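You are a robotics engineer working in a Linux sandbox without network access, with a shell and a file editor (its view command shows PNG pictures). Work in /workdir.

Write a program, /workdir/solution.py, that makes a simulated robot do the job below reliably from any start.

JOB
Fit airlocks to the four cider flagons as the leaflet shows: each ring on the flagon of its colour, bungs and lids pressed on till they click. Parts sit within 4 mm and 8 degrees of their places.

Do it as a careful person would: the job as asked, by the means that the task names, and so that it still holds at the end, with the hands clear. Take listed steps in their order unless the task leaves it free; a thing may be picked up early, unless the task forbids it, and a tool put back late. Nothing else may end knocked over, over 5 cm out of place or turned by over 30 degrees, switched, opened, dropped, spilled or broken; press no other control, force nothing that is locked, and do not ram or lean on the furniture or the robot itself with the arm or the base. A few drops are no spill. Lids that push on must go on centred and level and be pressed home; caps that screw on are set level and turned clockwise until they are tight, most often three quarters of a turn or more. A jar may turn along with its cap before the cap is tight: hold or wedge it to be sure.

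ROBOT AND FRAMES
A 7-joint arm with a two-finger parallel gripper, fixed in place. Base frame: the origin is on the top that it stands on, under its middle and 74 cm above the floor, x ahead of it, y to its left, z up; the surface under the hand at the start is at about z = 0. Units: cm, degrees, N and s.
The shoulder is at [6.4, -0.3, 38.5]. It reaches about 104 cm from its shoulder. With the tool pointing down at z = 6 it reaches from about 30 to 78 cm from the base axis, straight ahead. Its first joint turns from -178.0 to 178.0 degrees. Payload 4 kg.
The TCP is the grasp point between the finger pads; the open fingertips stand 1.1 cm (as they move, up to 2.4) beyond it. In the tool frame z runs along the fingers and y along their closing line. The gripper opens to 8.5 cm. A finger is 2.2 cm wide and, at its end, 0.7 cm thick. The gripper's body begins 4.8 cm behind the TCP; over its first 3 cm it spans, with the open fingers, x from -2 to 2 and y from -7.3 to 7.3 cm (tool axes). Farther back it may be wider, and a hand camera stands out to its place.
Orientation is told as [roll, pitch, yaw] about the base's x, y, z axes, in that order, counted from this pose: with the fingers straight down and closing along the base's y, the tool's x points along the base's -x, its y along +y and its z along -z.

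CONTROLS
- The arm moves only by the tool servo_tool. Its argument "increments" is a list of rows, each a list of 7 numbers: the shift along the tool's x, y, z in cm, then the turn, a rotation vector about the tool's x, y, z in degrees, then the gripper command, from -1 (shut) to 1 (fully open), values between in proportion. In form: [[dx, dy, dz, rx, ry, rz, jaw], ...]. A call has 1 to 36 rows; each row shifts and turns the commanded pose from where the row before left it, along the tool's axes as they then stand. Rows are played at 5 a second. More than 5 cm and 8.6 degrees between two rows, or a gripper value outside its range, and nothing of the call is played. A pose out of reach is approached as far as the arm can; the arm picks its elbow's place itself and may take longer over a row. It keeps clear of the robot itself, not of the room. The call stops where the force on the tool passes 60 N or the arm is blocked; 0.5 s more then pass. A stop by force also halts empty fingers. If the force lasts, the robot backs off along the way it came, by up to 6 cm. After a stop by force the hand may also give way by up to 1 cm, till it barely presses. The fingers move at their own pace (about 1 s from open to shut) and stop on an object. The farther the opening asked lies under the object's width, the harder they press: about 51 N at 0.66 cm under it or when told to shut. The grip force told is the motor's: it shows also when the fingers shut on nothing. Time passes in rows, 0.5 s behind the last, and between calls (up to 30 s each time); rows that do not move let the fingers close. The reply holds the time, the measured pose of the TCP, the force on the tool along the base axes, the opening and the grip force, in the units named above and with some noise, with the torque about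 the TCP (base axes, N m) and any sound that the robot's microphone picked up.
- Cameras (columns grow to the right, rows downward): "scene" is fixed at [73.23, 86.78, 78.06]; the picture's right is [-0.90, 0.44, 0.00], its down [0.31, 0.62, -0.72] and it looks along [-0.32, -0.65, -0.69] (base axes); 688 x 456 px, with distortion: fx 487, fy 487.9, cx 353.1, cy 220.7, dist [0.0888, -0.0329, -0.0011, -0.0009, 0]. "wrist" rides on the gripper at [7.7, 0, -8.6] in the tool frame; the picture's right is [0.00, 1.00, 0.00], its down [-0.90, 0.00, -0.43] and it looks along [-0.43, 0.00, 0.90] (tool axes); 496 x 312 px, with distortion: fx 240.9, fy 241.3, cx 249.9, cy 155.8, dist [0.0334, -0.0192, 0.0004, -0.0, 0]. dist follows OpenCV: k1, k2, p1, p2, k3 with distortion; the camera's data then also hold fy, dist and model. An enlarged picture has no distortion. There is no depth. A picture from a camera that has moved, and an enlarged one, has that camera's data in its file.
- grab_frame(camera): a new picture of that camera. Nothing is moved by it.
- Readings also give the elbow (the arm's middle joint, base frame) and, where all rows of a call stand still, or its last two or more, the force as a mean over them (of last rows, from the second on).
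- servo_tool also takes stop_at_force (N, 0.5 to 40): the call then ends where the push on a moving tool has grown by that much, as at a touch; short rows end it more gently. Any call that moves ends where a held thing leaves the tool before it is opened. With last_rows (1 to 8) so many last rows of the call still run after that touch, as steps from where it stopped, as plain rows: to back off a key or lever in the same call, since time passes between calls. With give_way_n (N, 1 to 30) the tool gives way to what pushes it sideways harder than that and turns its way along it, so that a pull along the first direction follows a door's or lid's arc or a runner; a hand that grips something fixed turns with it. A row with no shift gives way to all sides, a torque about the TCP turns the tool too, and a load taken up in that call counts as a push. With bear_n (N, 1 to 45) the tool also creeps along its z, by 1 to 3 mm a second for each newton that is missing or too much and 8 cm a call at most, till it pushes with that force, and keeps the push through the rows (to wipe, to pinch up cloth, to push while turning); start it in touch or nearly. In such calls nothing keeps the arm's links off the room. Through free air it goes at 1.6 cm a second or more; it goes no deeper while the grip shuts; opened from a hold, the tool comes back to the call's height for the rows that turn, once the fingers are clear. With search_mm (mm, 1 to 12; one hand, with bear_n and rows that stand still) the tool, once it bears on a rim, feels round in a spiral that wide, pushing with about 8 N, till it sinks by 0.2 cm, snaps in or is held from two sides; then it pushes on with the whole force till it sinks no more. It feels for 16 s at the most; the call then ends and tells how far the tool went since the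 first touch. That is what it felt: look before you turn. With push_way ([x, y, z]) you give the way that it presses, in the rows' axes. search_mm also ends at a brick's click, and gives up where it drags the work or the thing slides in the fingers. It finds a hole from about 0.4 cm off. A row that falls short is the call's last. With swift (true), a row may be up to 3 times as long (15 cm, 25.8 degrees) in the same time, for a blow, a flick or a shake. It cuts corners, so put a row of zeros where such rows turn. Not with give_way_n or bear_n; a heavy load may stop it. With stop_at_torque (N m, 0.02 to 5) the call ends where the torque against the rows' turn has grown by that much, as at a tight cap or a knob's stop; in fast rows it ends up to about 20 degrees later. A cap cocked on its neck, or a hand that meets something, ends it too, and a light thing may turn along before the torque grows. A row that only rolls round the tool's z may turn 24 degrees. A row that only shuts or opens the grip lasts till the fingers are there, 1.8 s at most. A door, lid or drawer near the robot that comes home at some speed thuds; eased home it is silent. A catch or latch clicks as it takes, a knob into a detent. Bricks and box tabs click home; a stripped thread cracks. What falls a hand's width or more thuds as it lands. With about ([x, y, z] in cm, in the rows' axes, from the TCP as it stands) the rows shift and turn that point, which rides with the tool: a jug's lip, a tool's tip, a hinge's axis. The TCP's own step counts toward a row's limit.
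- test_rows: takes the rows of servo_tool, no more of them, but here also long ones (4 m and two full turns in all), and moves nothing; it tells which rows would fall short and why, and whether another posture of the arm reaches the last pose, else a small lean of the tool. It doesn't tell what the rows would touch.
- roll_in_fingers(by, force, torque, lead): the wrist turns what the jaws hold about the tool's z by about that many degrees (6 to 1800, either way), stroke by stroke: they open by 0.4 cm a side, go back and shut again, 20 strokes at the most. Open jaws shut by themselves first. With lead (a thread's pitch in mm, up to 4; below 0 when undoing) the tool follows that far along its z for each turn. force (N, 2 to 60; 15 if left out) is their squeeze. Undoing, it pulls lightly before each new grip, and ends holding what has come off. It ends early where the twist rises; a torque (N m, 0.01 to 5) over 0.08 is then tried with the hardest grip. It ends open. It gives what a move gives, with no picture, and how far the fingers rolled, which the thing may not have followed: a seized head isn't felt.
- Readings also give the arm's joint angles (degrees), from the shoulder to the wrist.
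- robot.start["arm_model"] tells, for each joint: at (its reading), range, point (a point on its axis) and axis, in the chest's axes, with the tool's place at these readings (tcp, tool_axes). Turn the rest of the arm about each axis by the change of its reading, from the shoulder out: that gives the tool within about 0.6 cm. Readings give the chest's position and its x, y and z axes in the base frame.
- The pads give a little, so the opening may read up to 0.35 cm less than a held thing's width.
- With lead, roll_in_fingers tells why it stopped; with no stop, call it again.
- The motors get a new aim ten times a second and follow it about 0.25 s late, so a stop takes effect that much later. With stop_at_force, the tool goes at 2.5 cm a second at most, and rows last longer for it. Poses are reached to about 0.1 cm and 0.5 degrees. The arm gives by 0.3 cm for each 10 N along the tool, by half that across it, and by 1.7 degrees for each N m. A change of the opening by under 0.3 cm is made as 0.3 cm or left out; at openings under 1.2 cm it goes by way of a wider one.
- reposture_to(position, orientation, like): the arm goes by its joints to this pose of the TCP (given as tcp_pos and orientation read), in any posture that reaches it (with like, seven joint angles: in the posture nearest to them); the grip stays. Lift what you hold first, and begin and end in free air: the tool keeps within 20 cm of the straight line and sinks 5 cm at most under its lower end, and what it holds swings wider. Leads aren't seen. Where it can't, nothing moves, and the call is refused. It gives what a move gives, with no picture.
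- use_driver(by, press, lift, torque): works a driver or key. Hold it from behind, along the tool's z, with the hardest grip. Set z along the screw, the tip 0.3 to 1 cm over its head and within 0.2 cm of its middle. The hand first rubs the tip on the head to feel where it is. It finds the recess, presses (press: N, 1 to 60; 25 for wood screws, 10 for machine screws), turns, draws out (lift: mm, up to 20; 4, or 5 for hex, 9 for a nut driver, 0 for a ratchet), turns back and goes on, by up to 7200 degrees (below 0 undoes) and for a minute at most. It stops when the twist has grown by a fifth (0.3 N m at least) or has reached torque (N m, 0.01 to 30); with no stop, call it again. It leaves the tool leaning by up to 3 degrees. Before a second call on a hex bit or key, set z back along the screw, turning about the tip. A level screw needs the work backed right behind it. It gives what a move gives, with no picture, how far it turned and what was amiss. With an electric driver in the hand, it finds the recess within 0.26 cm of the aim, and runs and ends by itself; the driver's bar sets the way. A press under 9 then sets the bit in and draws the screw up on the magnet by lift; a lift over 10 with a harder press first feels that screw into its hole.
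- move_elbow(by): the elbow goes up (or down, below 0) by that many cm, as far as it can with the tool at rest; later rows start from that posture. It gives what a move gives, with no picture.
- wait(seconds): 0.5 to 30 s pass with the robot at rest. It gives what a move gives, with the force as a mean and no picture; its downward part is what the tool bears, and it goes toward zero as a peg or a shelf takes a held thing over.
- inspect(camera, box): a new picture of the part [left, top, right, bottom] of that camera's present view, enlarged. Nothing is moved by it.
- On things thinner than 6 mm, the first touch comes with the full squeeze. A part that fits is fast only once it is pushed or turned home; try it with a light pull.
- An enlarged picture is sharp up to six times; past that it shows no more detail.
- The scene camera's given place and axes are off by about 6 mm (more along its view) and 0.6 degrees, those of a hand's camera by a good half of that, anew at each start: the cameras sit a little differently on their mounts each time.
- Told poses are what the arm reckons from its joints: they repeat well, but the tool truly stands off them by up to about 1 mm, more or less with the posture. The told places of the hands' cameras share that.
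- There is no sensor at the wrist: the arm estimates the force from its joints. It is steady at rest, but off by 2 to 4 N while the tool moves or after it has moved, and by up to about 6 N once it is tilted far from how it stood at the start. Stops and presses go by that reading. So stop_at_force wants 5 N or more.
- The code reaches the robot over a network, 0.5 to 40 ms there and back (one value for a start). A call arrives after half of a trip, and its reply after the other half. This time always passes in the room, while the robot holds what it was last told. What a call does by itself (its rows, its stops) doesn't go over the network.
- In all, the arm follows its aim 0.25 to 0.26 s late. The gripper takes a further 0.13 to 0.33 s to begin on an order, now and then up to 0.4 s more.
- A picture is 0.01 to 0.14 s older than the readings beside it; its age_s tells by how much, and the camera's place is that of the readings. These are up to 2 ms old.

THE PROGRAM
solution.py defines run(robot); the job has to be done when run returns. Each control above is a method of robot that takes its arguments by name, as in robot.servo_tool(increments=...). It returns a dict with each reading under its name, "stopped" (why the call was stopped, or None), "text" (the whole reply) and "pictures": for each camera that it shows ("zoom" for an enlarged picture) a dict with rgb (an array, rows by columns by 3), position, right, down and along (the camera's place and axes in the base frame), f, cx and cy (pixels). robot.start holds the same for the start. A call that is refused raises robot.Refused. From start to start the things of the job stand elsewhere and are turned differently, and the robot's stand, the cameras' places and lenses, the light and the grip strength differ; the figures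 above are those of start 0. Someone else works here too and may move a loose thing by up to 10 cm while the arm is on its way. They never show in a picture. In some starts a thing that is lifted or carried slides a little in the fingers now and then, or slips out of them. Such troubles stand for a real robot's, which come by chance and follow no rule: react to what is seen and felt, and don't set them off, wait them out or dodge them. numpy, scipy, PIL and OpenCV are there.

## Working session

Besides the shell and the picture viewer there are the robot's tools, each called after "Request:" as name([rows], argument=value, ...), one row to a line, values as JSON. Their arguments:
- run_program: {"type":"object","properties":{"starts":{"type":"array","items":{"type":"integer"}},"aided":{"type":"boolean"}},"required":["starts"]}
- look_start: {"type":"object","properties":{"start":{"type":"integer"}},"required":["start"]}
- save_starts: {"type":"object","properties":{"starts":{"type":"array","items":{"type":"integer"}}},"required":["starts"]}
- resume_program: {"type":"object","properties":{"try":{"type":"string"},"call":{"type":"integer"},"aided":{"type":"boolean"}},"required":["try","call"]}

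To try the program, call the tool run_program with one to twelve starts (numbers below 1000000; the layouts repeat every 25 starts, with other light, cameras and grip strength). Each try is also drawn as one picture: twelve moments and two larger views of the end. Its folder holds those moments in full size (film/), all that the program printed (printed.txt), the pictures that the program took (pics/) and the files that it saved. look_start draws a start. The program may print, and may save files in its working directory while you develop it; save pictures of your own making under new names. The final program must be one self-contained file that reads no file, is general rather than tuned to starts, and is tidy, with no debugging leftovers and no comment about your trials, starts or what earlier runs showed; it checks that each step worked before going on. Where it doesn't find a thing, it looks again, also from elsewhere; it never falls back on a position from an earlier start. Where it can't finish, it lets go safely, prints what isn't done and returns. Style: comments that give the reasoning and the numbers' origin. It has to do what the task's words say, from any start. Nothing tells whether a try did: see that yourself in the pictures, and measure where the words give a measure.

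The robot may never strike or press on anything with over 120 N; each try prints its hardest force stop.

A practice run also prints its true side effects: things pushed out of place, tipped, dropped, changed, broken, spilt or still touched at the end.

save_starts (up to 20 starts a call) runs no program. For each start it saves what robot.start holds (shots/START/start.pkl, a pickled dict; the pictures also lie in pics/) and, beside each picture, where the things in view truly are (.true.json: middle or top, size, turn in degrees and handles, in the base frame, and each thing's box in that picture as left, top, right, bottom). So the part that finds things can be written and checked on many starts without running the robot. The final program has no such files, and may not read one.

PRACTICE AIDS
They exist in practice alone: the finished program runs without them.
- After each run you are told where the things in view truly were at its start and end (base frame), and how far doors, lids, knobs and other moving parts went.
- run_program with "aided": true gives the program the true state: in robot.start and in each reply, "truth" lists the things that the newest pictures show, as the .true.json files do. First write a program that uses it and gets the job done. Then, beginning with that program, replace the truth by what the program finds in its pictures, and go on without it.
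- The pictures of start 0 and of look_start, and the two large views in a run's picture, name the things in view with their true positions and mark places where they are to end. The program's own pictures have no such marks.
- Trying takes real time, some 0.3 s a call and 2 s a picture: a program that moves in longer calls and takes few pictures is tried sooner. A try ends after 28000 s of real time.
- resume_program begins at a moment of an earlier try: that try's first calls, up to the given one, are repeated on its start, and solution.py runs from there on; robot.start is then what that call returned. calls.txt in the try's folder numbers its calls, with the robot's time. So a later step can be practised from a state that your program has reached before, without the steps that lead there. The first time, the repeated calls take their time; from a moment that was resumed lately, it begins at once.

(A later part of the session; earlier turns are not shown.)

```bash
cd /workdir && cut -c1-260 runs/009_start0/dev.txt | grep -v "^ *File\|^    " | awk '!/press/ || ++n<14' | head -120; echo; tail -42 runs/009_start4/dev.txt | grep -v "^ *File\|^    " | cut -c1-220 | tail -24
```

```text
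[91|14] survey [-0.22 -0.39  0.39  0.01 -0.09  0.19] [('green', array([34.47,  2.1 ,  0.  ])), ('yellow', array([41.11,  8.72,  0.  ])), ('blue', array([47.74, 15.36,  0.  ])), ('red', array([54.37, 21.98,  0.  ]))] [4, 4, 3, 4, 4] []
[91|14] plan green ring [ 14.48 -18.57  -0.  ] [0. 0. 1.] 5.0
[109|16] hover green ring [ 14.6 -18.6  -0. ] [-0.03  0.    0.  ] [-0. -0.  1.] 0.77 [-0.38  0.   -0.92]
[119|16] grip None [ 0.05 -0.02 -0.07] 5.37 29.9 [ 0.2 -1.1  1.9]
[132|17] held green ring [-0.08  0.01 -0.11] 0.16 0.86
[132|18] target 4 -1.5 [-0.06 -0.01  0.  ] 0.87
[141|18] down stopped in row 17: the force on the tool changed by as much as was asked; the commanded pose now lies on the row's line, as far along as the tool got [ 0.07 -0.07  0.12] [-0.7 -0.4  0. ] 5.37 0
[145|19] fitted green ring [ 0.08 -0.06  0.12] [0. 0. 1.] 0.88
[145|19] plan yellow ring [33.06 13.96 -0.  ] [0. 0. 1.] 5.96
[154|21] hover yellow ring [33.19 13.93 -0.  ] [ 0.01 -0.03  0.  ] [0. 0. 1.] 0.99 [-0.38  0.   -0.92]
[164|21] grip None [-0.01  0.06 -0.04] 5.24 23.9 [ 1.1 -1.6 -0.4]
[172|22] held yellow ring [-0.1  -0.02  1.  ] 10.96 0.46
[172|23] target 4 -1.5 [ 0.03 -0.05 -0.  ] 0.82
[181|23] down stopped in row 12: the force on the tool changed by as much as was asked; the commanded pose now lies on the row's line, as far along as the tool got [0.08 0.09 1.05] [-0.3  0.5  1. ] 5.24 0
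[185|24] held yellow ring [ 0.02 -0.09 -1.04] 14.68 0.87
[185|25] target 4 -1.5 [-0.01 -0.02 -0.01] 0.77
[194|25] down stopped in row 17: the force on the tool changed by as much as was asked; the commanded pose now lies on the row's line, as far along as the tool got [0.09 0.01 0.1 ] [-0.1  0.4  1.5] 5.24 0
[198|26] fitted yellow ring [0.03 0.02 0.08] [0.   0.01 1.  ] 0.88
[198|26] plan blue ring [17.91 -4.   -0.  ] [0. 0. 1.] 6.8
[205|28] hover blue ring [17.84 -3.79 -0.  ] [-0.02 -0.05  0.  ] [-0. -0.  1.] 0.97 [-0.5   0.   -0.87]
[215|28] grip None [-0.07 -0.06  0.18] 5.37 28.8 [ 0.4 -1.5  0.5]
[224|29] held blue ring [0.19 0.01 0.72] 12.13 0.4
[224|30] target 4 -1.5 [ 0.02  0.08 -0.01] 0.91
[232|30] down stopped in row 15: the force on the tool changed by as much as was asked; the commanded pose now lies on the row's line, as far along as the tool got [0.05 0.12 0.66] [ 2.2 -0.8  1.8] 5.37 0
[236|31] fitted blue ring [-0.15 -0.03 -0.23] [0.   0.02 1.  ] 0.4
[253|33] plan red ring [ 37.02 -16.63  -0.  ] [0. 0. 1.] 3.21
[259|35] hover red ring [ 37.03 -16.71  -0.  ] [ 0.02 -0.01  0.  ] [0. 0. 1.] 0.96 [ 0.13  0.   -0.99]
[269|35] grip None [-0.12 -0.01  0.2 ] 5.21 19.3 [ 1.  -1.5 -0.1]
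[278|36] held red ring [ 0.19 -0.03 -0.05] 0.03 0.95
[278|37] target 4 -1.5 [0.07 0.03 0.01] 0.9
[288|37] down stopped in row 18: the force on the tool changed by as much as was asked; the commanded pose now lies on the row's line, as far along as the tool got [ 0.03 -0.09  0.13] [ 0.2 -0.6 -0.2] 5.21 0
[292|38] fitted red ring [ 0.07 -0.09  0.11] [ 0.   -0.02  1.  ] 0.67
[292|38] plan bung [35.71 26.23 -0.  ] [0. 0. 1.] 0.92
[297|40] hover bung [35.67 26.1  -0.  ] [ 0.04 -0.05  0.  ] [0. 0. 1.] 1.0 [ 0.13  0.   -0.99]
[307|40] grip None [ 0.14 -0.01 -0.11] 3.32 16.8 [ 0.2 -2.3  2.7]
[316|41] held bung [-0.16 -0.04  0.11] 0.34 0.58
[316|42] target 4 -1.5 [ 0.09 -0.04  0.01] 0.95
[325|42] down stopped in row 14: the force on the tool changed by as much as was asked; the commanded pose now lies on the row's line, as far along as the tool got [ 0.06 -0.03 -0.21] [-0.6  0.8  3. ] 3.59 0
[328|43] fitted bung [-0.03  0.04  0.24] [ 0. -0.  1.] 0.94
[336|43] press [ 0.03 -0.01 -0.05] -0.5 1.27 0 top 13.94 stopped in row 6: the force on the tool changed by as much as was asked; the commanded pose now lies on the row's line, as far along as the tool got ["stopped in row 6: the force on the tool changed by a
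[337|43] press [ 0.07 -0.01 -0.06] 4.7 1.27 0 top 13.93 None []
[338|43] press [ 0.07  0.   -0.09] 10.5 1.27 0 top 13.9 None []
[340|43] press [ 0.08  0.01 -0.09] 15.7 1.27 0 top 13.9 None []
[341|43] press [ 0.09  0.01 -0.1 ] 21.2 1.27 0 top 13.89 None []
[342|43] press [ 0.1   0.01 -0.1 ] 26.6 1.27 0 top 13.89 None []
[343|43] press [ 0.1   0.01 -0.11] 32.2 1.32 0 top 13.88 None []
[344|43] press [ 0.1   0.01 -0.11] 37.6 1.32 0 top 13.88 None []
[345|43] press [ 0.08 -0.01 -0.19] 40.4 1.32 0 top 13.8 None ['heard: snap']
[346|43] press [ 0.08  0.   -0.19] 45.6 1.32 0 top 13.8 None []
[348|43] press [ 0.08  0.   -0.19] 52.3 1.35 0 top 13.8 None []
[352|44] fitted bung [-0.   -0.02  0.15] [-0.  0.  1.] 0.98
[352|44] plan bung [49.07 32.81  0.  ] [0. 0. 1.] 0.37
[358|46] hover bung [49.2  32.74  0.  ] [ 0.02 -0.01  0.  ] [ 0. -0.  1.] 0.97 [ 0.  0. -1.]
[368|46] grip None [-0.08  0.07 -0.12] 3.32 14.1 [ 0.6 -1.9 -0.3]
[376|47] held bung [-0.2  -0.05  0.14] 0.72 0.7
[376|48] target 4 -1.5 [ 0.01  0.05 -0.  ] 0.89
[384|48] down stopped in row 10: the force on the tool changed by as much as was asked; the commanded pose now lies on the row's line, as far along as the tool got [ 0.18 -0.07  0.8 ] [ 3.1 -1.1  1.7] 3.56 0
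[387|49] held bung [ 0.26  0.   -0.25] 0.54 0.82
[387|50] target 4 -1.5 [-0.01 -0.    0.  ] 0.91
[395|50] down stopped in row 14: the force on the tool changed by as much as was asked; the commanded pose now lies on the row's line, as far along as the tool got [0.01 0.02 0.03] [-1.1  0.2  1.4] 3.56 0
[399|51] fitted bung [ 0.02 -0.03  0.29] [-0.  0.  1.] 0.95
[407|51] press [ 0.02 -0.02 -0.12] 1.2 1.27 0 top 13.92 stopped in row 7: the force on the tool changed by as much as was asked; the commanded pose now lies on the row's line, as far along as the tool got ["stopped in row 7: the force on the tool changed by as
[408|51] press [ 0.05 -0.01 -0.13] 5.4 1.27 0 top 13.91 None []
[423|52] fitted bung [0.01 0.01 0.13] [0. 0. 1.] 0.96
[423|52] plan bung [54.68 46.38 -0.  ] [0. 0. 1.] 0.6
[431|54] hover bung [54.62 46.23 -0.  ] [ 0.01 -0.02  0.  ] [ 0. -0.  1.] 0.97 [ 0.  0. -1.]
[442|54] grip None [0.06 0.06 0.02] 3.32 15.2 [ 0.3 -1.4 -0.4]
[453|55] held bung [-0.26 -0.05  0.19] 1.24 0.63
[453|56] target 4 -1.5 [-0.12 -0.39  0.  ] 0.38
[459|56] down stopped in row 8: the force on the tool changed by as much as was asked; the commanded pose now lies on the row's line, as far along as the tool got [0.11 0.03 1.27] [-1.1 -0.4  1.5] 3.51 0
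[462|57] held bung [ 0.27 -0.01 -0.31] 1.47 0.79
[462|58] target 4 -1.5 [-0.01 -0.12  0.02] 0.93
[469|58] down stopped in row 14: the force on the tool changed by as much as was asked; the commanded pose now lies on the row's line, as far along as the tool got [-0.02  0.01 -0.01] [ 2.2 -1.3  1.9] 3.51 0
[473|59] fitted bung [-0.04  0.02  0.3 ] [0. 0. 1.] 0.94
[498|60] fitted bung [ 0.01 -0.01  0.17] [0.   0.01 1.  ] 0.94
[544|68] plan bung [56.72  4.96 -0.  ] [0. 0. 1.] 0.37
[548|70] hover bung [56.65  5.   -0.  ] [-0.02 -0.05  0.  ] [-0. -0.  1.] 0.98 [ 0.  0. -1.]
[558|70] grip None [ 0.05  0.02 -0.01] 3.32 16.3 [ 1.2 -2.6  0.1]
[565|71] held bung [-0.22 -0.05  0.15] 0.76 0.6
[565|72] target 4 -1.5 [-0.08 -0.03  0.02] 0.87
[571|72] down stopped in row 9: the force on the tool changed by as much as was asked; the commanded pose now lies on the row's line, as far along as the tool got [-0.02 -0.    1.14] [-0.2 -1.2 -0.7] 3.56 0
[575|73] held bung [ 0.22 -0.02 -0.25] 0.38 0.8
[575|74] target 4 -1.5 [-0.    0.01  0.01] 0.86
[581|74] down stopped in row 10: the force on the tool changed by as much as was asked; the commanded pose now lies on the row's line, as far along as the tool got [-0.01 -0.01  0.96] [-0.6 -0.6 -0.1] 3.56 0
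[585|75] held bung [0.01 0.01 0.  ] 0.2 0.77
[585|76] target 4 -1.5 [0.   0.02 0.01] 0.83
[591|76] down stopped in row 10: the force on the tool changed by as much as was asked; the commanded pose now lies on the row's line, as far along as the tool got [0.01 0.03 1.02] [-0.4 -1.1  0.3] 3.56 0
[594|77] held bung [0.04 0.02 0.  ] 0.32 0.79
[594|78] target 4 -1.5 [ 0.01 -0.02  0.01] 0.85
[602|78] down None [0.05 0.04 0.01] [-1.1 -1.   5.1] 3.56 0
[606|79] fitted bung [0.02 0.02 0.3 ] [-0.  0.  1.] 0.96
[631|80] fitted bung [0.   0.01 0.19] [ 0. -0.  1.] 0.92
[631|80] plan cup [57.01 52.11 -0.  ] [0. 0. 1.] 1.02
[637|82] hover cup [57.01 52.11 -0.  ] [-0.08  0.03 -0.  ] [ 0. -0.  1.] 0.89 [ 0.13  0.   -0.99]
[648|82] grip None [-0.01  0.    0.  ] 3.35 31.6 [ 0.5 -2.6 -0.9]
[660|83] held cup [ 0.2   0.12 -0.05] 0.91 0.93
[660|84] target 4 -1.5 [-0.03  0.06 10.87] 0.9
[667|84] down stopped in row 8: the force on the tool changed by as much as was asked; the commanded pose now lies on the row's line, as far along as the tool got [ 0.12 -0.01  2.51] [ 0.5 -0.5  2. ] 3.35 0
[670|85] held cup [-0.05 -0.01  0.  ] 0.06 0.94
[670|86] target 4 -1.5 [ 0.04 -0.01 10.87] 0.86
[678|86] down stopped in row 19: the force on the tool changed by as much as was asked; the commanded pose now lies on the row's line, as far along as the tool got [0.04 0.01 0.23] [ 0.8 -0.9  1.3] 3.35 0
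[682|87] fitted cup [0.01 0.01 0.17] [ 0. -0.  1.] 0.88
[682|87] plan cup [62.66 14.67 -0.  ] [0. 0. 1.] 0.41
[688|89] hover cup [62.66 14.67 -0.  ] [ 0.    0.08 -0.  ] [ 0. -0.  1.] 0.84 [ 0.  0. -1.]
[698|89] grip None [-0.07  0.17 -0.03] 3.27 24.5 [ 0.3 -2.2 -0.5]
[708|90] held cup [-0.7  -0.04  0.23] 3.23 0.58
[708|91] target 4 -1.5 [-0.04  0.09 10.87] 0.97
[714|91] down stopped in row 8: the force on the tool changed by as much as was asked; the commanded pose now lies on the row's line, as far along as the tool got [-0.05  0.    2.51] [-0.7 -0.3 -0.2] 3.27 0
[717|92] held cup [ 0.06 -0.01 -0.05] 0.35 0.6
[717|93] target 4 -1.5 [-0.01  0.   10.87] 0.97
[723|93] down stopped in row 8: the force on the tool changed by as much as was asked; the commanded pose now lies on the row's line, as far along as the tool got [-0.04  0.01  2.55] [0.1 0.4 0.7] 3.27 0
[726|94] held cup [ 0.02 -0.    0.02] 0.2 0.57
[726|95] target 4 -1.5 [-0.   -0.03 10.87] 0.96
[732|95] down stopped in row 8: the force on the tool changed by as much as was asked; the commanded pose now lies on the row's line, as far along as the tool got [-0.   -0.05  2.54] [-0.4  0.  -0.3] 3.27 0
[735|96] held cup [-0.04 -0.01 -0.01] 0.09 0.6
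[735|97] target 4 -1.5 [-0.    0.03 10.87] 0.95
[740|97] down stopped in row 8: the force on the tool changed by as much as was asked; the commanded pose now lies on the row's line, as far along as the tool got [-0.03  0.04  2.53] [-0.5 -0.8 -0.1] 3.27 0
[742|97] TROUBLE the cup doesn't go on
[742|97] Traceback (most recent call last):
<run_path>.Trouble: the cup doesn't go on

[338|44] press [ 0.13 -0.06 -0.34] 40.5 1.4 0 top 13.77 None []
[340|44] press [ 0.13 -0.05 -0.34] 44.7 1.44 0 top 13.77 None []
[341|44] press [ 0.13 -0.04 -0.34] 49.2 1.44 0 top 13.77 None []
[345|45] fitted bung [-0.01  0.02  0.27] [ 0. -0.  1.] 0.94
[365|49] plan bung [59.59 48.13 -0.  ] [0. 0. 1.] 0.59
[373|51] hover bung [59.53 48.07 -0.  ] [ 0.05 -0.09  0.  ] [-0.  0.  1.] 0.95 [ 0.  0. -1.]
[382|51] grip None [-0.04  0.01  0.05] 3.38 12.0 [0.1 0.  0.7]
[394|52] held bung [-0.14  0.01  0.08] 0.51 0.67
[394|53] target 4 -1.5 [0.08 0.01 0.02] 0.85
[400|53] down stopped in row 10: the force on the tool changed by as much as was asked; the commanded pose now lies on the row's line, as far along as the tool got [ 0.04 -0.14  0.86] [-0.8 -0.9  1. ] 3.38 0
[403|54] held bung [ 0.02  0.01 -0.01] 0.15 0.67
[403|55] target 4 -1.5 [-0.    0.01  0.03] 0.83
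[410|55] down stopped in row 11: the force on the tool changed by as much as was asked; the commanded pose now lies on the row's line, as far along as the tool got [ 0.02 -0.16  0.82] [ 1.5 -2.7 -0.2] 3.38 0
[414|56] held bung [ 0.08  0.01 -0.03] 1.99 0.67
[414|57] target 4 -1.5 [-0.01  0.01  0.02] 0.84
[421|57] down stopped in row 11: the force on the tool changed by as much as was asked; the commanded pose now lies on the row's line, as far along as the tool got [ 0.04 -0.16  0.83] [-1.  -1.3 -0.4] 3.38 0
[424|58] held bung [ 0.05  0.02 -0.  ] 3.31 0.71
[424|59] target 4 -1.5 [ 0.03 -0.02  0.02] 0.89
[431|59] down stopped in row 10: the force on the tool changed by as much as was asked; the commanded pose now lies on the row's line, as far along as the tool got [ 0.05 -0.16  0.89] [ 2.1 -2.2  1.4] 3.38 0
[433|59] TROUBLE the bung doesn't go on
[433|59] Traceback (most recent call last):
<run_path>.Trouble: the bung doesn't go on

[433|59] real 314.39 cpu 31.52
```

```bash
cd /workdir && wc -l src/*.py && cat src/0_head.py src/1_shapes.py
```

```text
   65 src/0_head.py
   57 src/1_shapes.py
  253 src/2_arm.py
  330 src/3_vision.py
  151 src/4_bench.py
  234 src/5_parts.py
   95 src/6_plan.py
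  285 src/7_job.py
 1470 total
"""Fit airlocks to four cider flagons: rings, bungs, cups, bells and lids, in the leaflet's order.

Lengths are in cm, angles in degrees and forces in N; places are in the base frame unless named otherwise.
"""
from contextlib import suppress
from dataclasses import dataclass, field, replace
from itertools import compress, permutations, product

import cv2
import numpy as np
from scipy import ndimage
from scipy.optimize import least_squares
from scipy.spatial.transform import Rotation

UP = np.array([0.0, 0.0, 1.0])
TOOL_DOWN = np.diag([-1.0, 1.0, -1.0])  # the tool's axes at orientation [0, 0, 0]


class Trouble(Exception):
    """A step didn't work; its text says what was seen or felt."""


class Lost(Trouble):
    """The part is no longer in the fingers."""


def unit(v):
    return v / np.maximum(np.linalg.norm(v, axis=-1, keepdims=True), 1e-9)


def turn(axis, degrees):
    """Rotation matrices about 'x', 'y' or 'z'; degrees may be an array."""
    a = np.radians(np.asarray(degrees, float))
    i, j = {"x": (1, 2), "y": (2, 0), "z": (0, 1)}[axis]
    m = np.zeros(a.shape + (3, 3)) + np.eye(3)
    m[..., i, i] = m[..., j, j] = np.cos(a)
    m[..., j, i], m[..., i, j] = np.sin(a), -np.sin(a)
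    return m


def tool_axes(yaw, tilt):
    """The tool with a level closing line; a tilt above 0 points the fingers away from the camera's side."""
    return turn("z", yaw) @ turn("y", -np.asarray(tilt, float)) @ TOOL_DOWN


def swing(a, b):
    """The smallest rotation that takes direction a to direction b."""
    return Rotation.align_vectors([b], [a])[0].as_matrix()


def angle_between(a, b):
    return float(np.degrees(np.arccos(np.clip(unit(a) @ unit(b), -1, 1))))


def across(axis):
    """Two unit vectors square to the axis and to each other."""
    first = unit(np.cross(UP if abs(axis[2]) < 0.9 else [0.0, 1.0, 0.0], axis))
    return first, np.cross(axis, first)


def grid(*values):
    """All combinations of the values, as one flat array for each."""
    return [g.ravel() for g in np.meshgrid(*values, indexing="ij")]


# ---------------------------------------------------------------------------------------------------------
# The things. All measures come from pictures of the hand's camera, taken from several sides.
# ---------------------------------------------------------------------------------------------------------

@dataclass(frozen=True, eq=False)
class Shape:
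    """A round thing, with z counted along its axis from its foot."""
    name: str
    radius: float
    height: float
    rims: tuple  # sharp circular edges: (radius, z)
    walls: tuple = ()  # cylinders whose flanks show: (radius, from z, to z); the fingers take the first
    opaque: tuple = ()  # what hides edges: (inner radius, outer radius, from z, to z)
    colours: tuple = ()  # those that it comes in
    marks: tuple = ()  # circles that show its colour from any side: (radius, z)
    plainness: float = 0.8  # the score that its edges usually get
    reach: float = 0.0  # the z down to which the fingers may go without being in the way when it is fitted
    entry: float = 0.0  # the height over the bench at which its foot meets what takes it
    release: float = 0.0  # ... at which it is let go
    seat: float = 0.0  # ... and at which it is home

    @property
    def mouth(self):
        """Only the edges of its top."""
        return replace(self, rims=tuple(rim for rim in self.rims if rim[1] > self.height - 0.3), walls=())


RING_COLOURS = ("red", "blue", "yellow", "green")
RING = Shape("ring", 2.7, 1.2, rims=((2.7, 1.15), (2.7, 0.04), (2.06, 1.05), (2.06, 0.16)),
             walls=((2.7, 0, 1.2),), opaque=((2.06, 2.7, 0, 1.2),), colours=RING_COLOURS, marks=((2.4, 0.9),),
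             reach=0.25, entry=12.6, release=10.4, seat=10.4)
BUNG = Shape("bung", 1.8, 2.9, rims=((1.8, 2.87), (1.8, 1.76), (0.73, 2.9), (0.52, 2.7), (1.27, 0.05)),
             walls=((1.8, 1.75, 2.9), (1.36, 0.3, 1.75)), opaque=((0.74, 1.8, 1.75, 2.9), (0.52, 1.3, 0, 2.7)),
             colours=("orange",), marks=((1.25, 2.7),), reach=1.95, entry=12.6, release=11.1, seat=10.85)
CUP = Shape("cup", 1.7, 7.8, rims=((1.7, 7.78), (1.43, 7.7), (1.7, 2.68), (0.54, 6.26), (0.45, 0.05)),
            walls=((1.7, 2.7, 7.8), (0.5, 0.1, 2.7)), opaque=((-1, 1.7, 2.7, 3.0),),
            colours=("clear",), marks=((0.1, 1.3), (1.2, 3.5), (1.2, 5.3), (1.2, 7.2)), plainness=0.55,
            reach=4.6, entry=13.75, release=11.05, seat=11.05)
BELL = Shape("bell", 1.065, 3.3, rims=((1.065, 3.17), (1.065, 0.02)),
             walls=((1.065, 0, 3.3),), opaque=((-1, 1.065, 0, 3.17),), colours=("white",), marks=((0.55, 3.3),),
             plainness=0.7, reach=2.3, entry=18.85, release=16.8, seat=14.5)
LID = Shape("lid", 2.055, 1.3, rims=((1.93, 1.3), (2.055, 1.18), (2.055, 0.06)),
            walls=((2.055, 0, 1.3),), opaque=((-1, 2.055, 0, 1.18), (-1, 1.93, 0, 1.3)),
            colours=("dark",), marks=((1.5, 0.9),), reach=0.25, entry=18.85, release=18.2, seat=17.95)
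PARTS = (RING, BUNG, CUP, BELL, LID)  # in the leaflet's order

NECK_TOP = 12.7
NECK = Shape("neck", 1.9, NECK_TOP, rims=((1.88, NECK_TOP), (1.55, NECK_TOP), (1.39, NECK_TOP - 0.17)),
             opaque=((1.5, 1.88, 10, NECK_TOP - 0.1),))
FLAGON_RADIUS, FLAGON_PITCH = 4.3, 9.5
BAND = (3.9, 7.65)  # a circle just inside the coloured band: its radius and height
TRAY = np.array([19.7, 5.8, 3.2])  # half its length, half its width, and its height
BLOCK_TOP = 3.05
BLOCK = [(x, y, BLOCK_TOP) for x, y in ((-5.95, -5.95), (5.95, -5.95), (5.95, 5.95), (-5.95, 5.95))]
LEAFLET = [(-21, 0, 0.1), (21, 0, 0.1), (21, -15.1, 26.3), (-21, -15.1, 26.3)]  # it faces +y and leans back by 30
```

```bash
cd /workdir && cat src/2_arm.py
```

```text
# ---------------------------------------------------------------------------------------------------------
# The arm: reach, bulk and motion
# ---------------------------------------------------------------------------------------------------------

# From the robot's arm_model with all joints at zero; the links' 1 cm side steps are left out.
SHOULDER = np.array([6.0, 0.0, 38.5])
UPPER_ARM, FOREARM, WRIST_TO_TCP = 42.08, 31.43, 30.95
# The joints' ranges less a reserve, which covers those side steps and the last corrections.
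JOINT_LOW = np.array([-165, -120, -1, 14, -91, -110, -163])
JOINT_HIGH = np.array([165, 120, 1, 140, 91, 110, 163])
FULL_OPENING = 8.5


def posture(pos, axes):
    """Joint angles, with the elbow up and the wrist not flipped, for one or many poses of the tool."""
    wrist = pos - WRIST_TO_TCP * axes[..., 2] - SHOULDER
    reach = np.linalg.norm(wrist, axis=-1)
    bend = np.arccos(np.clip((reach ** 2 - UPPER_ARM ** 2 - FOREARM ** 2) / (2 * UPPER_ARM * FOREARM), -1, 1))
    lean = np.arccos(wrist[..., 2] / reach) - np.arctan2(FOREARM * np.sin(bend), UPPER_ARM + FOREARM * np.cos(bend))
    q1, q2, q4 = np.degrees([np.arctan2(wrist[..., 1], wrist[..., 0]), lean, bend])
    m = np.swapaxes(turn("z", q1) @ turn("y", q2 + q4), -1, -2) @ axes @ turn("z", 180)
    side = np.where(m[..., 0, 2] < 0, -1, 1)
    q5 = -np.degrees(np.arctan2(side * m[..., 1, 2], side * m[..., 0, 2]))
    q6 = side * np.degrees(np.arccos(np.clip(m[..., 2, 2], -1, 1)))
    q7 = -np.degrees(np.arctan2(side * m[..., 2, 1], -side * m[..., 2, 0]))
    return np.stack([q1, q2, 0 * q1, q4, q5, q6, q7], -1)


def reachable(q):
    return ((q > JOINT_LOW) & (q < JOINT_HIGH)).all(-1)


def tool_pose(q):
    """The inverse of posture()."""
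    upper = turn("z", q[..., 0]) @ turn("y", q[..., 1])
    fore = upper @ turn("y", q[..., 3])
    axes = fore @ turn("z", -q[..., 4]) @ turn("y", q[..., 5]) @ turn("z", 180 - q[..., 6])
    return SHOULDER + UPPER_ARM * upper[..., 2] + FOREARM * fore[..., 2] + WRIST_TO_TCP * axes[..., 2], axes


def fingertip(opening):
    """How far the tips stand beyond the TCP: the fingers swing on 5.75 cm links, from 1.1 (open) to 2.4."""
    return 1.1 + np.sqrt(5.75 ** 2 - (opening / 2 - 0.55) ** 2) - 4.4


def finger_balls(opening):
    """Balls (x, y, z, radius) that fill both fingers with their links, in the tool frame."""
    tip, y = fingertip(opening), opening / 2
    balls = [(x, y + r, tip - back, r) for x in (-0.8, 0, 0.8)
             for back, r in ((0.3, 0.36), (0.9, 0.4), (1.6, 0.5), (2.4, 0.6), (3.2, 0.65))]
    knuckle = np.array([y + 2.6, tip - 5.1])
    crank = np.array([5.5 + opening / 12, -6.4 - opening / 3.7])
    joint, hub = np.array([y + 0.9, tip - 4.3]), np.array([1.3, -7.7])
    for a, b in ((knuckle, crank), (joint, hub), (joint, knuckle)):
        balls += [(x, *(a + (b - a) * t), 0.9) for x in (-1.2, 1.2) for t in (0, 0.33, 0.67, 1)]
    balls = np.array(balls)
    return np.vstack([balls, balls * [1, -1, 1, 1]])


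# The rest of the hand as measured in the scene camera, with 0.5 cm to spare: the palm and the wrist, the camera
# on its bracket, the wide module behind it, and the box on the other side.
HAND_BALLS = np.array(
    [(0, y, -8.3, 2.7) for y in (-2, 0, 2)] + [(0, 0, z, 4.7) for z in (-12, -15, -18, -21, -24)]
    + [(0, 0, -30, 7.0), (8.2, 0, -9.7, 2.7), (5.3, 0, -11, 1.6)]
    + [(5.6, y, -15.7, 2.9) for y in (-2.7, 0, 2.7)] + [(-4.9, 0, z, 2.5) for z in (-9.1, -10.8)])


class Obstacles:
    """Upright cylinders (x, y, radius, bottom, top) and boxes (middle, axes, half sizes)."""

    def __init__(self, cylinders=(), boxes=()):
        self.cylinders, self.boxes = list(cylinders), list(boxes)

    def __add__(self, other):
        return Obstacles(self.cylinders + other.cylinders, self.boxes + other.boxes)

    def distances(self, points):
        """From each point to each obstacle; below 0 inside one."""
        x, y, radius, bottom, top = np.reshape(self.cylinders, (-1, 5)).T
        side = np.hypot(points[..., :1] - x, points[..., 1:2] - y) - radius
        end = np.abs(points[..., 2:] - (top + bottom) / 2) - (top - bottom) / 2
        found = [np.where((side > 0) & (end > 0), np.hypot(side, end), np.maximum(side, end))]
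        for middle, axes, half in self.boxes:
            over = np.abs((points - middle) @ axes) - half
            found.append((np.linalg.norm(np.maximum(over, 0), axis=-1) + np.minimum(over.max(-1), 0))[..., None])
        return np.concatenate(found, -1)

    def distance(self, points):
        return self.distances(points).min(-1, initial=99.0)

    def near(self, points, reach):
        """Those that come within reach of the points."""
        close = self.distances(points.reshape(-1, 3)).min(0) < reach
        return Obstacles(compress(self.cylinders, close), compress(self.boxes, close[len(self.cylinders):]))

    def hide(self, eye, points):
        """Which of the points are hidden from the eye."""
        middle = points.mean(0)
        steps = np.arange(0.6, min(36, np.linalg.norm(eye - middle) - 3), 0.9)[:, None]
        about = self.near(middle + unit(eye - middle) * np.r_[[[0]], steps], np.linalg.norm(points - middle, axis=1).max() + 1)
        return (about.distance(points[:, None] + unit(eye - points)[:, None] * steps) < 0).any(-1)

    def clearance(self, pos, axes, opening, load=None):
        """The gap round the hand, its load (balls in the tool frame) and the forearm, for one or many poses.

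        The bench counts for the hand's body only: how low the fingers go is the business of the grasp.
        """
        fingers = finger_balls(opening)
        balls = np.vstack([HAND_BALLS, fingers] if load is None else [HAND_BALLS, fingers, load])
        middles = pos[..., None, :] + balls[:, :3] @ np.swapaxes(axes, -1, -2)
        gap = (self.distance(middles[..., :len(HAND_BALLS), :]) - HAND_BALLS[:, 3]).min(-1)
        small = self.near(pos, 19).distance(middles[..., len(HAND_BALLS):, :]) - balls[len(HAND_BALLS):, 3]
        gap = np.minimum(np.minimum(gap, small.min(-1)), (middles[..., 2] - balls[:, 3])[..., :len(HAND_BALLS)].min(-1))
        q = posture(pos, axes)
        back = -(turn("z", q[..., 0]) @ turn("y", q[..., 1] + q[..., 3]))[..., None, :, 2]
        forearm = (pos - WRIST_TO_TCP * axes[..., 2])[..., None, :] + back * np.arange(6.0, 32, 6)[:, None]
        return np.minimum(gap, (self.distance(forearm) - 6.0).min(-1))


# The robot's own stand, measured in the scene camera: the pedestal, the arm's column, the mast and the plate.
STAND = Obstacles([(0, 0, 9.8, 0, 6), (6, 0, 5.0, 9, 44), (-5.4, 17, 3.5, 9, 150), (-5.4, 17, 5.5, 9, 11.5)],
                  [(np.array([0.5, 3.2, 7.8]), np.eye(3), np.array([10.7, 18.0, 2.0]))])


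class Arm:
    """Moves the robot, and keeps its last readings."""

    def __init__(self, robot):
        self.robot = robot
        self.opening = FULL_OPENING  # as last asked for
        self.load = None  # balls round what is held, in the tool frame
        self.clicks = 0
        self.read(robot.start)
        self.aim = (self.pos, self.axes)  # the commanded pose, from which the next row starts

    def read(self, reply):
        self.reply = reply
        self.pos = np.array(reply["tcp_pos"], float)
        self.axes = Rotation.from_euler("xyz", reply["orientation"], degrees=True).as_matrix() @ TOOL_DOWN
        self.width = float(reply["grip_width"])
        self.force = np.array(reply["ft_force"], float)
        self.clicks += "click" in reply.get("text", "")
        return reply

    @property
    def grips(self):
        """Whether something keeps the fingers from the opening that they were asked for."""
        return self.width > self.opening + 0.12 and self.reply["finger_force"] > 3

    def follow(self, poses, step=3.0, rest=2, **options):
        """Goes through the poses in straight lines and rests; returns why the robot stopped, if it did."""
        rows, (pos, axes) = [], self.aim
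        for goal, goal_axes in poses:
            rotation = Rotation.from_matrix(axes.T @ goal_axes).as_rotvec(degrees=True)
            count = int(np.ceil(max(np.linalg.norm(goal - pos) / step, np.linalg.norm(rotation) / 8, 0.1)))
            for _ in range(count):
                rows.append([*(axes.T @ (goal - pos) / count), *(rotation / count)])
                axes = axes @ Rotation.from_rotvec(rotation / count, degrees=True).as_matrix()
            pos = goal
        rows = [[*map(float, row), 2 * self.opening / FULL_OPENING - 1] for row in rows + [[0] * 6] * rest]
        for first in range(0, len(rows), 36):
            if self.read(self.robot.servo_tool(increments=rows[first:first + 36], **options))["stopped"]:
                break
        self.aim = (self.pos, self.axes) if self.reply["stopped"] else (pos, axes)
        if self.load is not None and not self.grips:
            self.load = None
            raise Lost("the part has left the fingers")
        return self.reply["stopped"]

    def line(self, pos, axes=None, **options):
        return self.follow([(pos, self.aim[1] if axes is None else axes)], **options)

    def off(self, pos, axes):
        """How far the tool is from a pose, with a turn counted by what it does 6 cm from the TCP."""
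        return np.linalg.norm(self.pos - pos) + 6 * Rotation.from_matrix(self.axes.T @ axes).magnitude()

    def settle(self, pos, axes, within):
        """Goes to a pose in free air, and makes up for what the joints' friction leaves of the way."""
        self.line(pos, axes)
        for _ in range(2):
            if self.off(pos, axes) > within:
                self.aim = (self.pos, self.axes)
                self.line(pos, axes)

    def grip(self, opening):
        self.opening, self.load = float(np.clip(opening, 0, FULL_OPENING)), None
        self.follow([], rest=6)

    @staticmethod
    def raised(pos, axes, height):
        """The posture for this pose lifted to a height, and drawn in or out as far as the reach asks."""
        out = unit((pos - SHOULDER) * [1, 1, 0])
        shifts = np.array(sorted(np.arange(-24.0, 25, 2), key=abs))
        q = posture(pos + UP * max(height - pos[2], 0) + shifts[:, None] * out, axes + np.zeros((len(shifts), 3, 3)))
        return q[np.argmax(reachable(q))]

    def route(self, pos, axes, obstacles):
        """Poses from here to there that keep clear, or None.

        The way is straight in the joints' angles, which keeps every joint off its ends; if something is in the
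        way, it is led over it, higher and higher.
        """
        opening = max(self.width, self.opening)
        ends = obstacles.clearance(np.array([self.pos, pos]), np.array([self.axes, axes]), opening, self.load)
        for height in (None, 16, 22, 28, 34, 40, 46):
            stations = [posture(self.pos, self.axes), posture(pos, axes)]
            if height:
                stations[1:1] = [self.raised(self.pos, self.axes, height), self.raised(pos, axes, height)]
            way = [stations[0]]
            for a, b in zip(stations, stations[1:]):
                count = int(np.ceil(np.abs((b - a) * [1, 1, 1, 1, 0.4, 0.5, 0.35]).max() / 2.2 - 1e-3))
                way += [a + (b - a) * (i + 1) / count for i in range(count)]
            places, turns = tool_pose(np.array(way))
            # 3 cm to spare, as the arm cuts corners; near the ends only as much as the ends themselves have.
            need = np.minimum.reduce([np.full(len(way), 3.0),
                                      ends[0] - 0.15 + 0.15 * np.linalg.norm(places - self.pos, axis=1),
                                      ends[1] - 0.15 + 0.15 * np.linalg.norm(places - pos, axis=1)])
            over_bench = places[:, 2].min() > min(self.pos[2], pos[2], 12) - 0.5
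            if over_bench and (obstacles.clearance(places, turns, opening, self.load) >= need).all():
                return list(zip(places[1:], turns[1:])) + [(pos, axes)]
        return None

    def travel(self, pos, axes, obstacles):
        """Goes to a pose in free air and comes to rest there."""
        for _ in range(3):
            poses = self.route(pos, axes, obstacles)
            if poses is None:
                raise Trouble("no clear way for the hand")
            if not self.follow(poses, step=4.5, rest=3) and self.off(pos, axes) > 0.5:
                self.aim = (self.pos, self.axes)
                self.follow(self.route(pos, axes, obstacles) or [], rest=3)
            if self.off(pos, axes) < 0.6:
                return
            self.straighten(obstacles)
        raise Trouble("the arm doesn't reach its pose")

    def straighten(self, obstacles):
        """Rises over everything and takes the posture that the planning counts on."""
        pos, axes = tool_pose(self.raised(self.pos, self.axes, 42))
        if np.linalg.norm(pos - self.pos) > 0.5:
            self.follow(self.route(pos, axes, obstacles) or [(pos, axes)])
        now = np.degrees(np.arctan2(self.pos[1], self.pos[0] - SHOULDER[0]))
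        for bearing, yaw in product((now, now / 2, 0), (180, 120, 240)):  # away from the mast, if need be
            pos, axes = turn("z", bearing) @ [42.0, 0, 0] + [SHOULDER[0], 0, 42], tool_axes(bearing + yaw, 0)
            angles = Rotation.from_matrix(axes @ TOOL_DOWN).as_euler("xyz", degrees=True)
            with suppress(self.robot.Refused):
                self.read(self.robot.reposture_to(position=pos.tolist(), orientation=angles.tolist(),
                                                  like=posture(pos, axes).tolist()))
                self.aim = (self.pos, self.axes)
                return
        raise Trouble("the arm can't change its posture")
```

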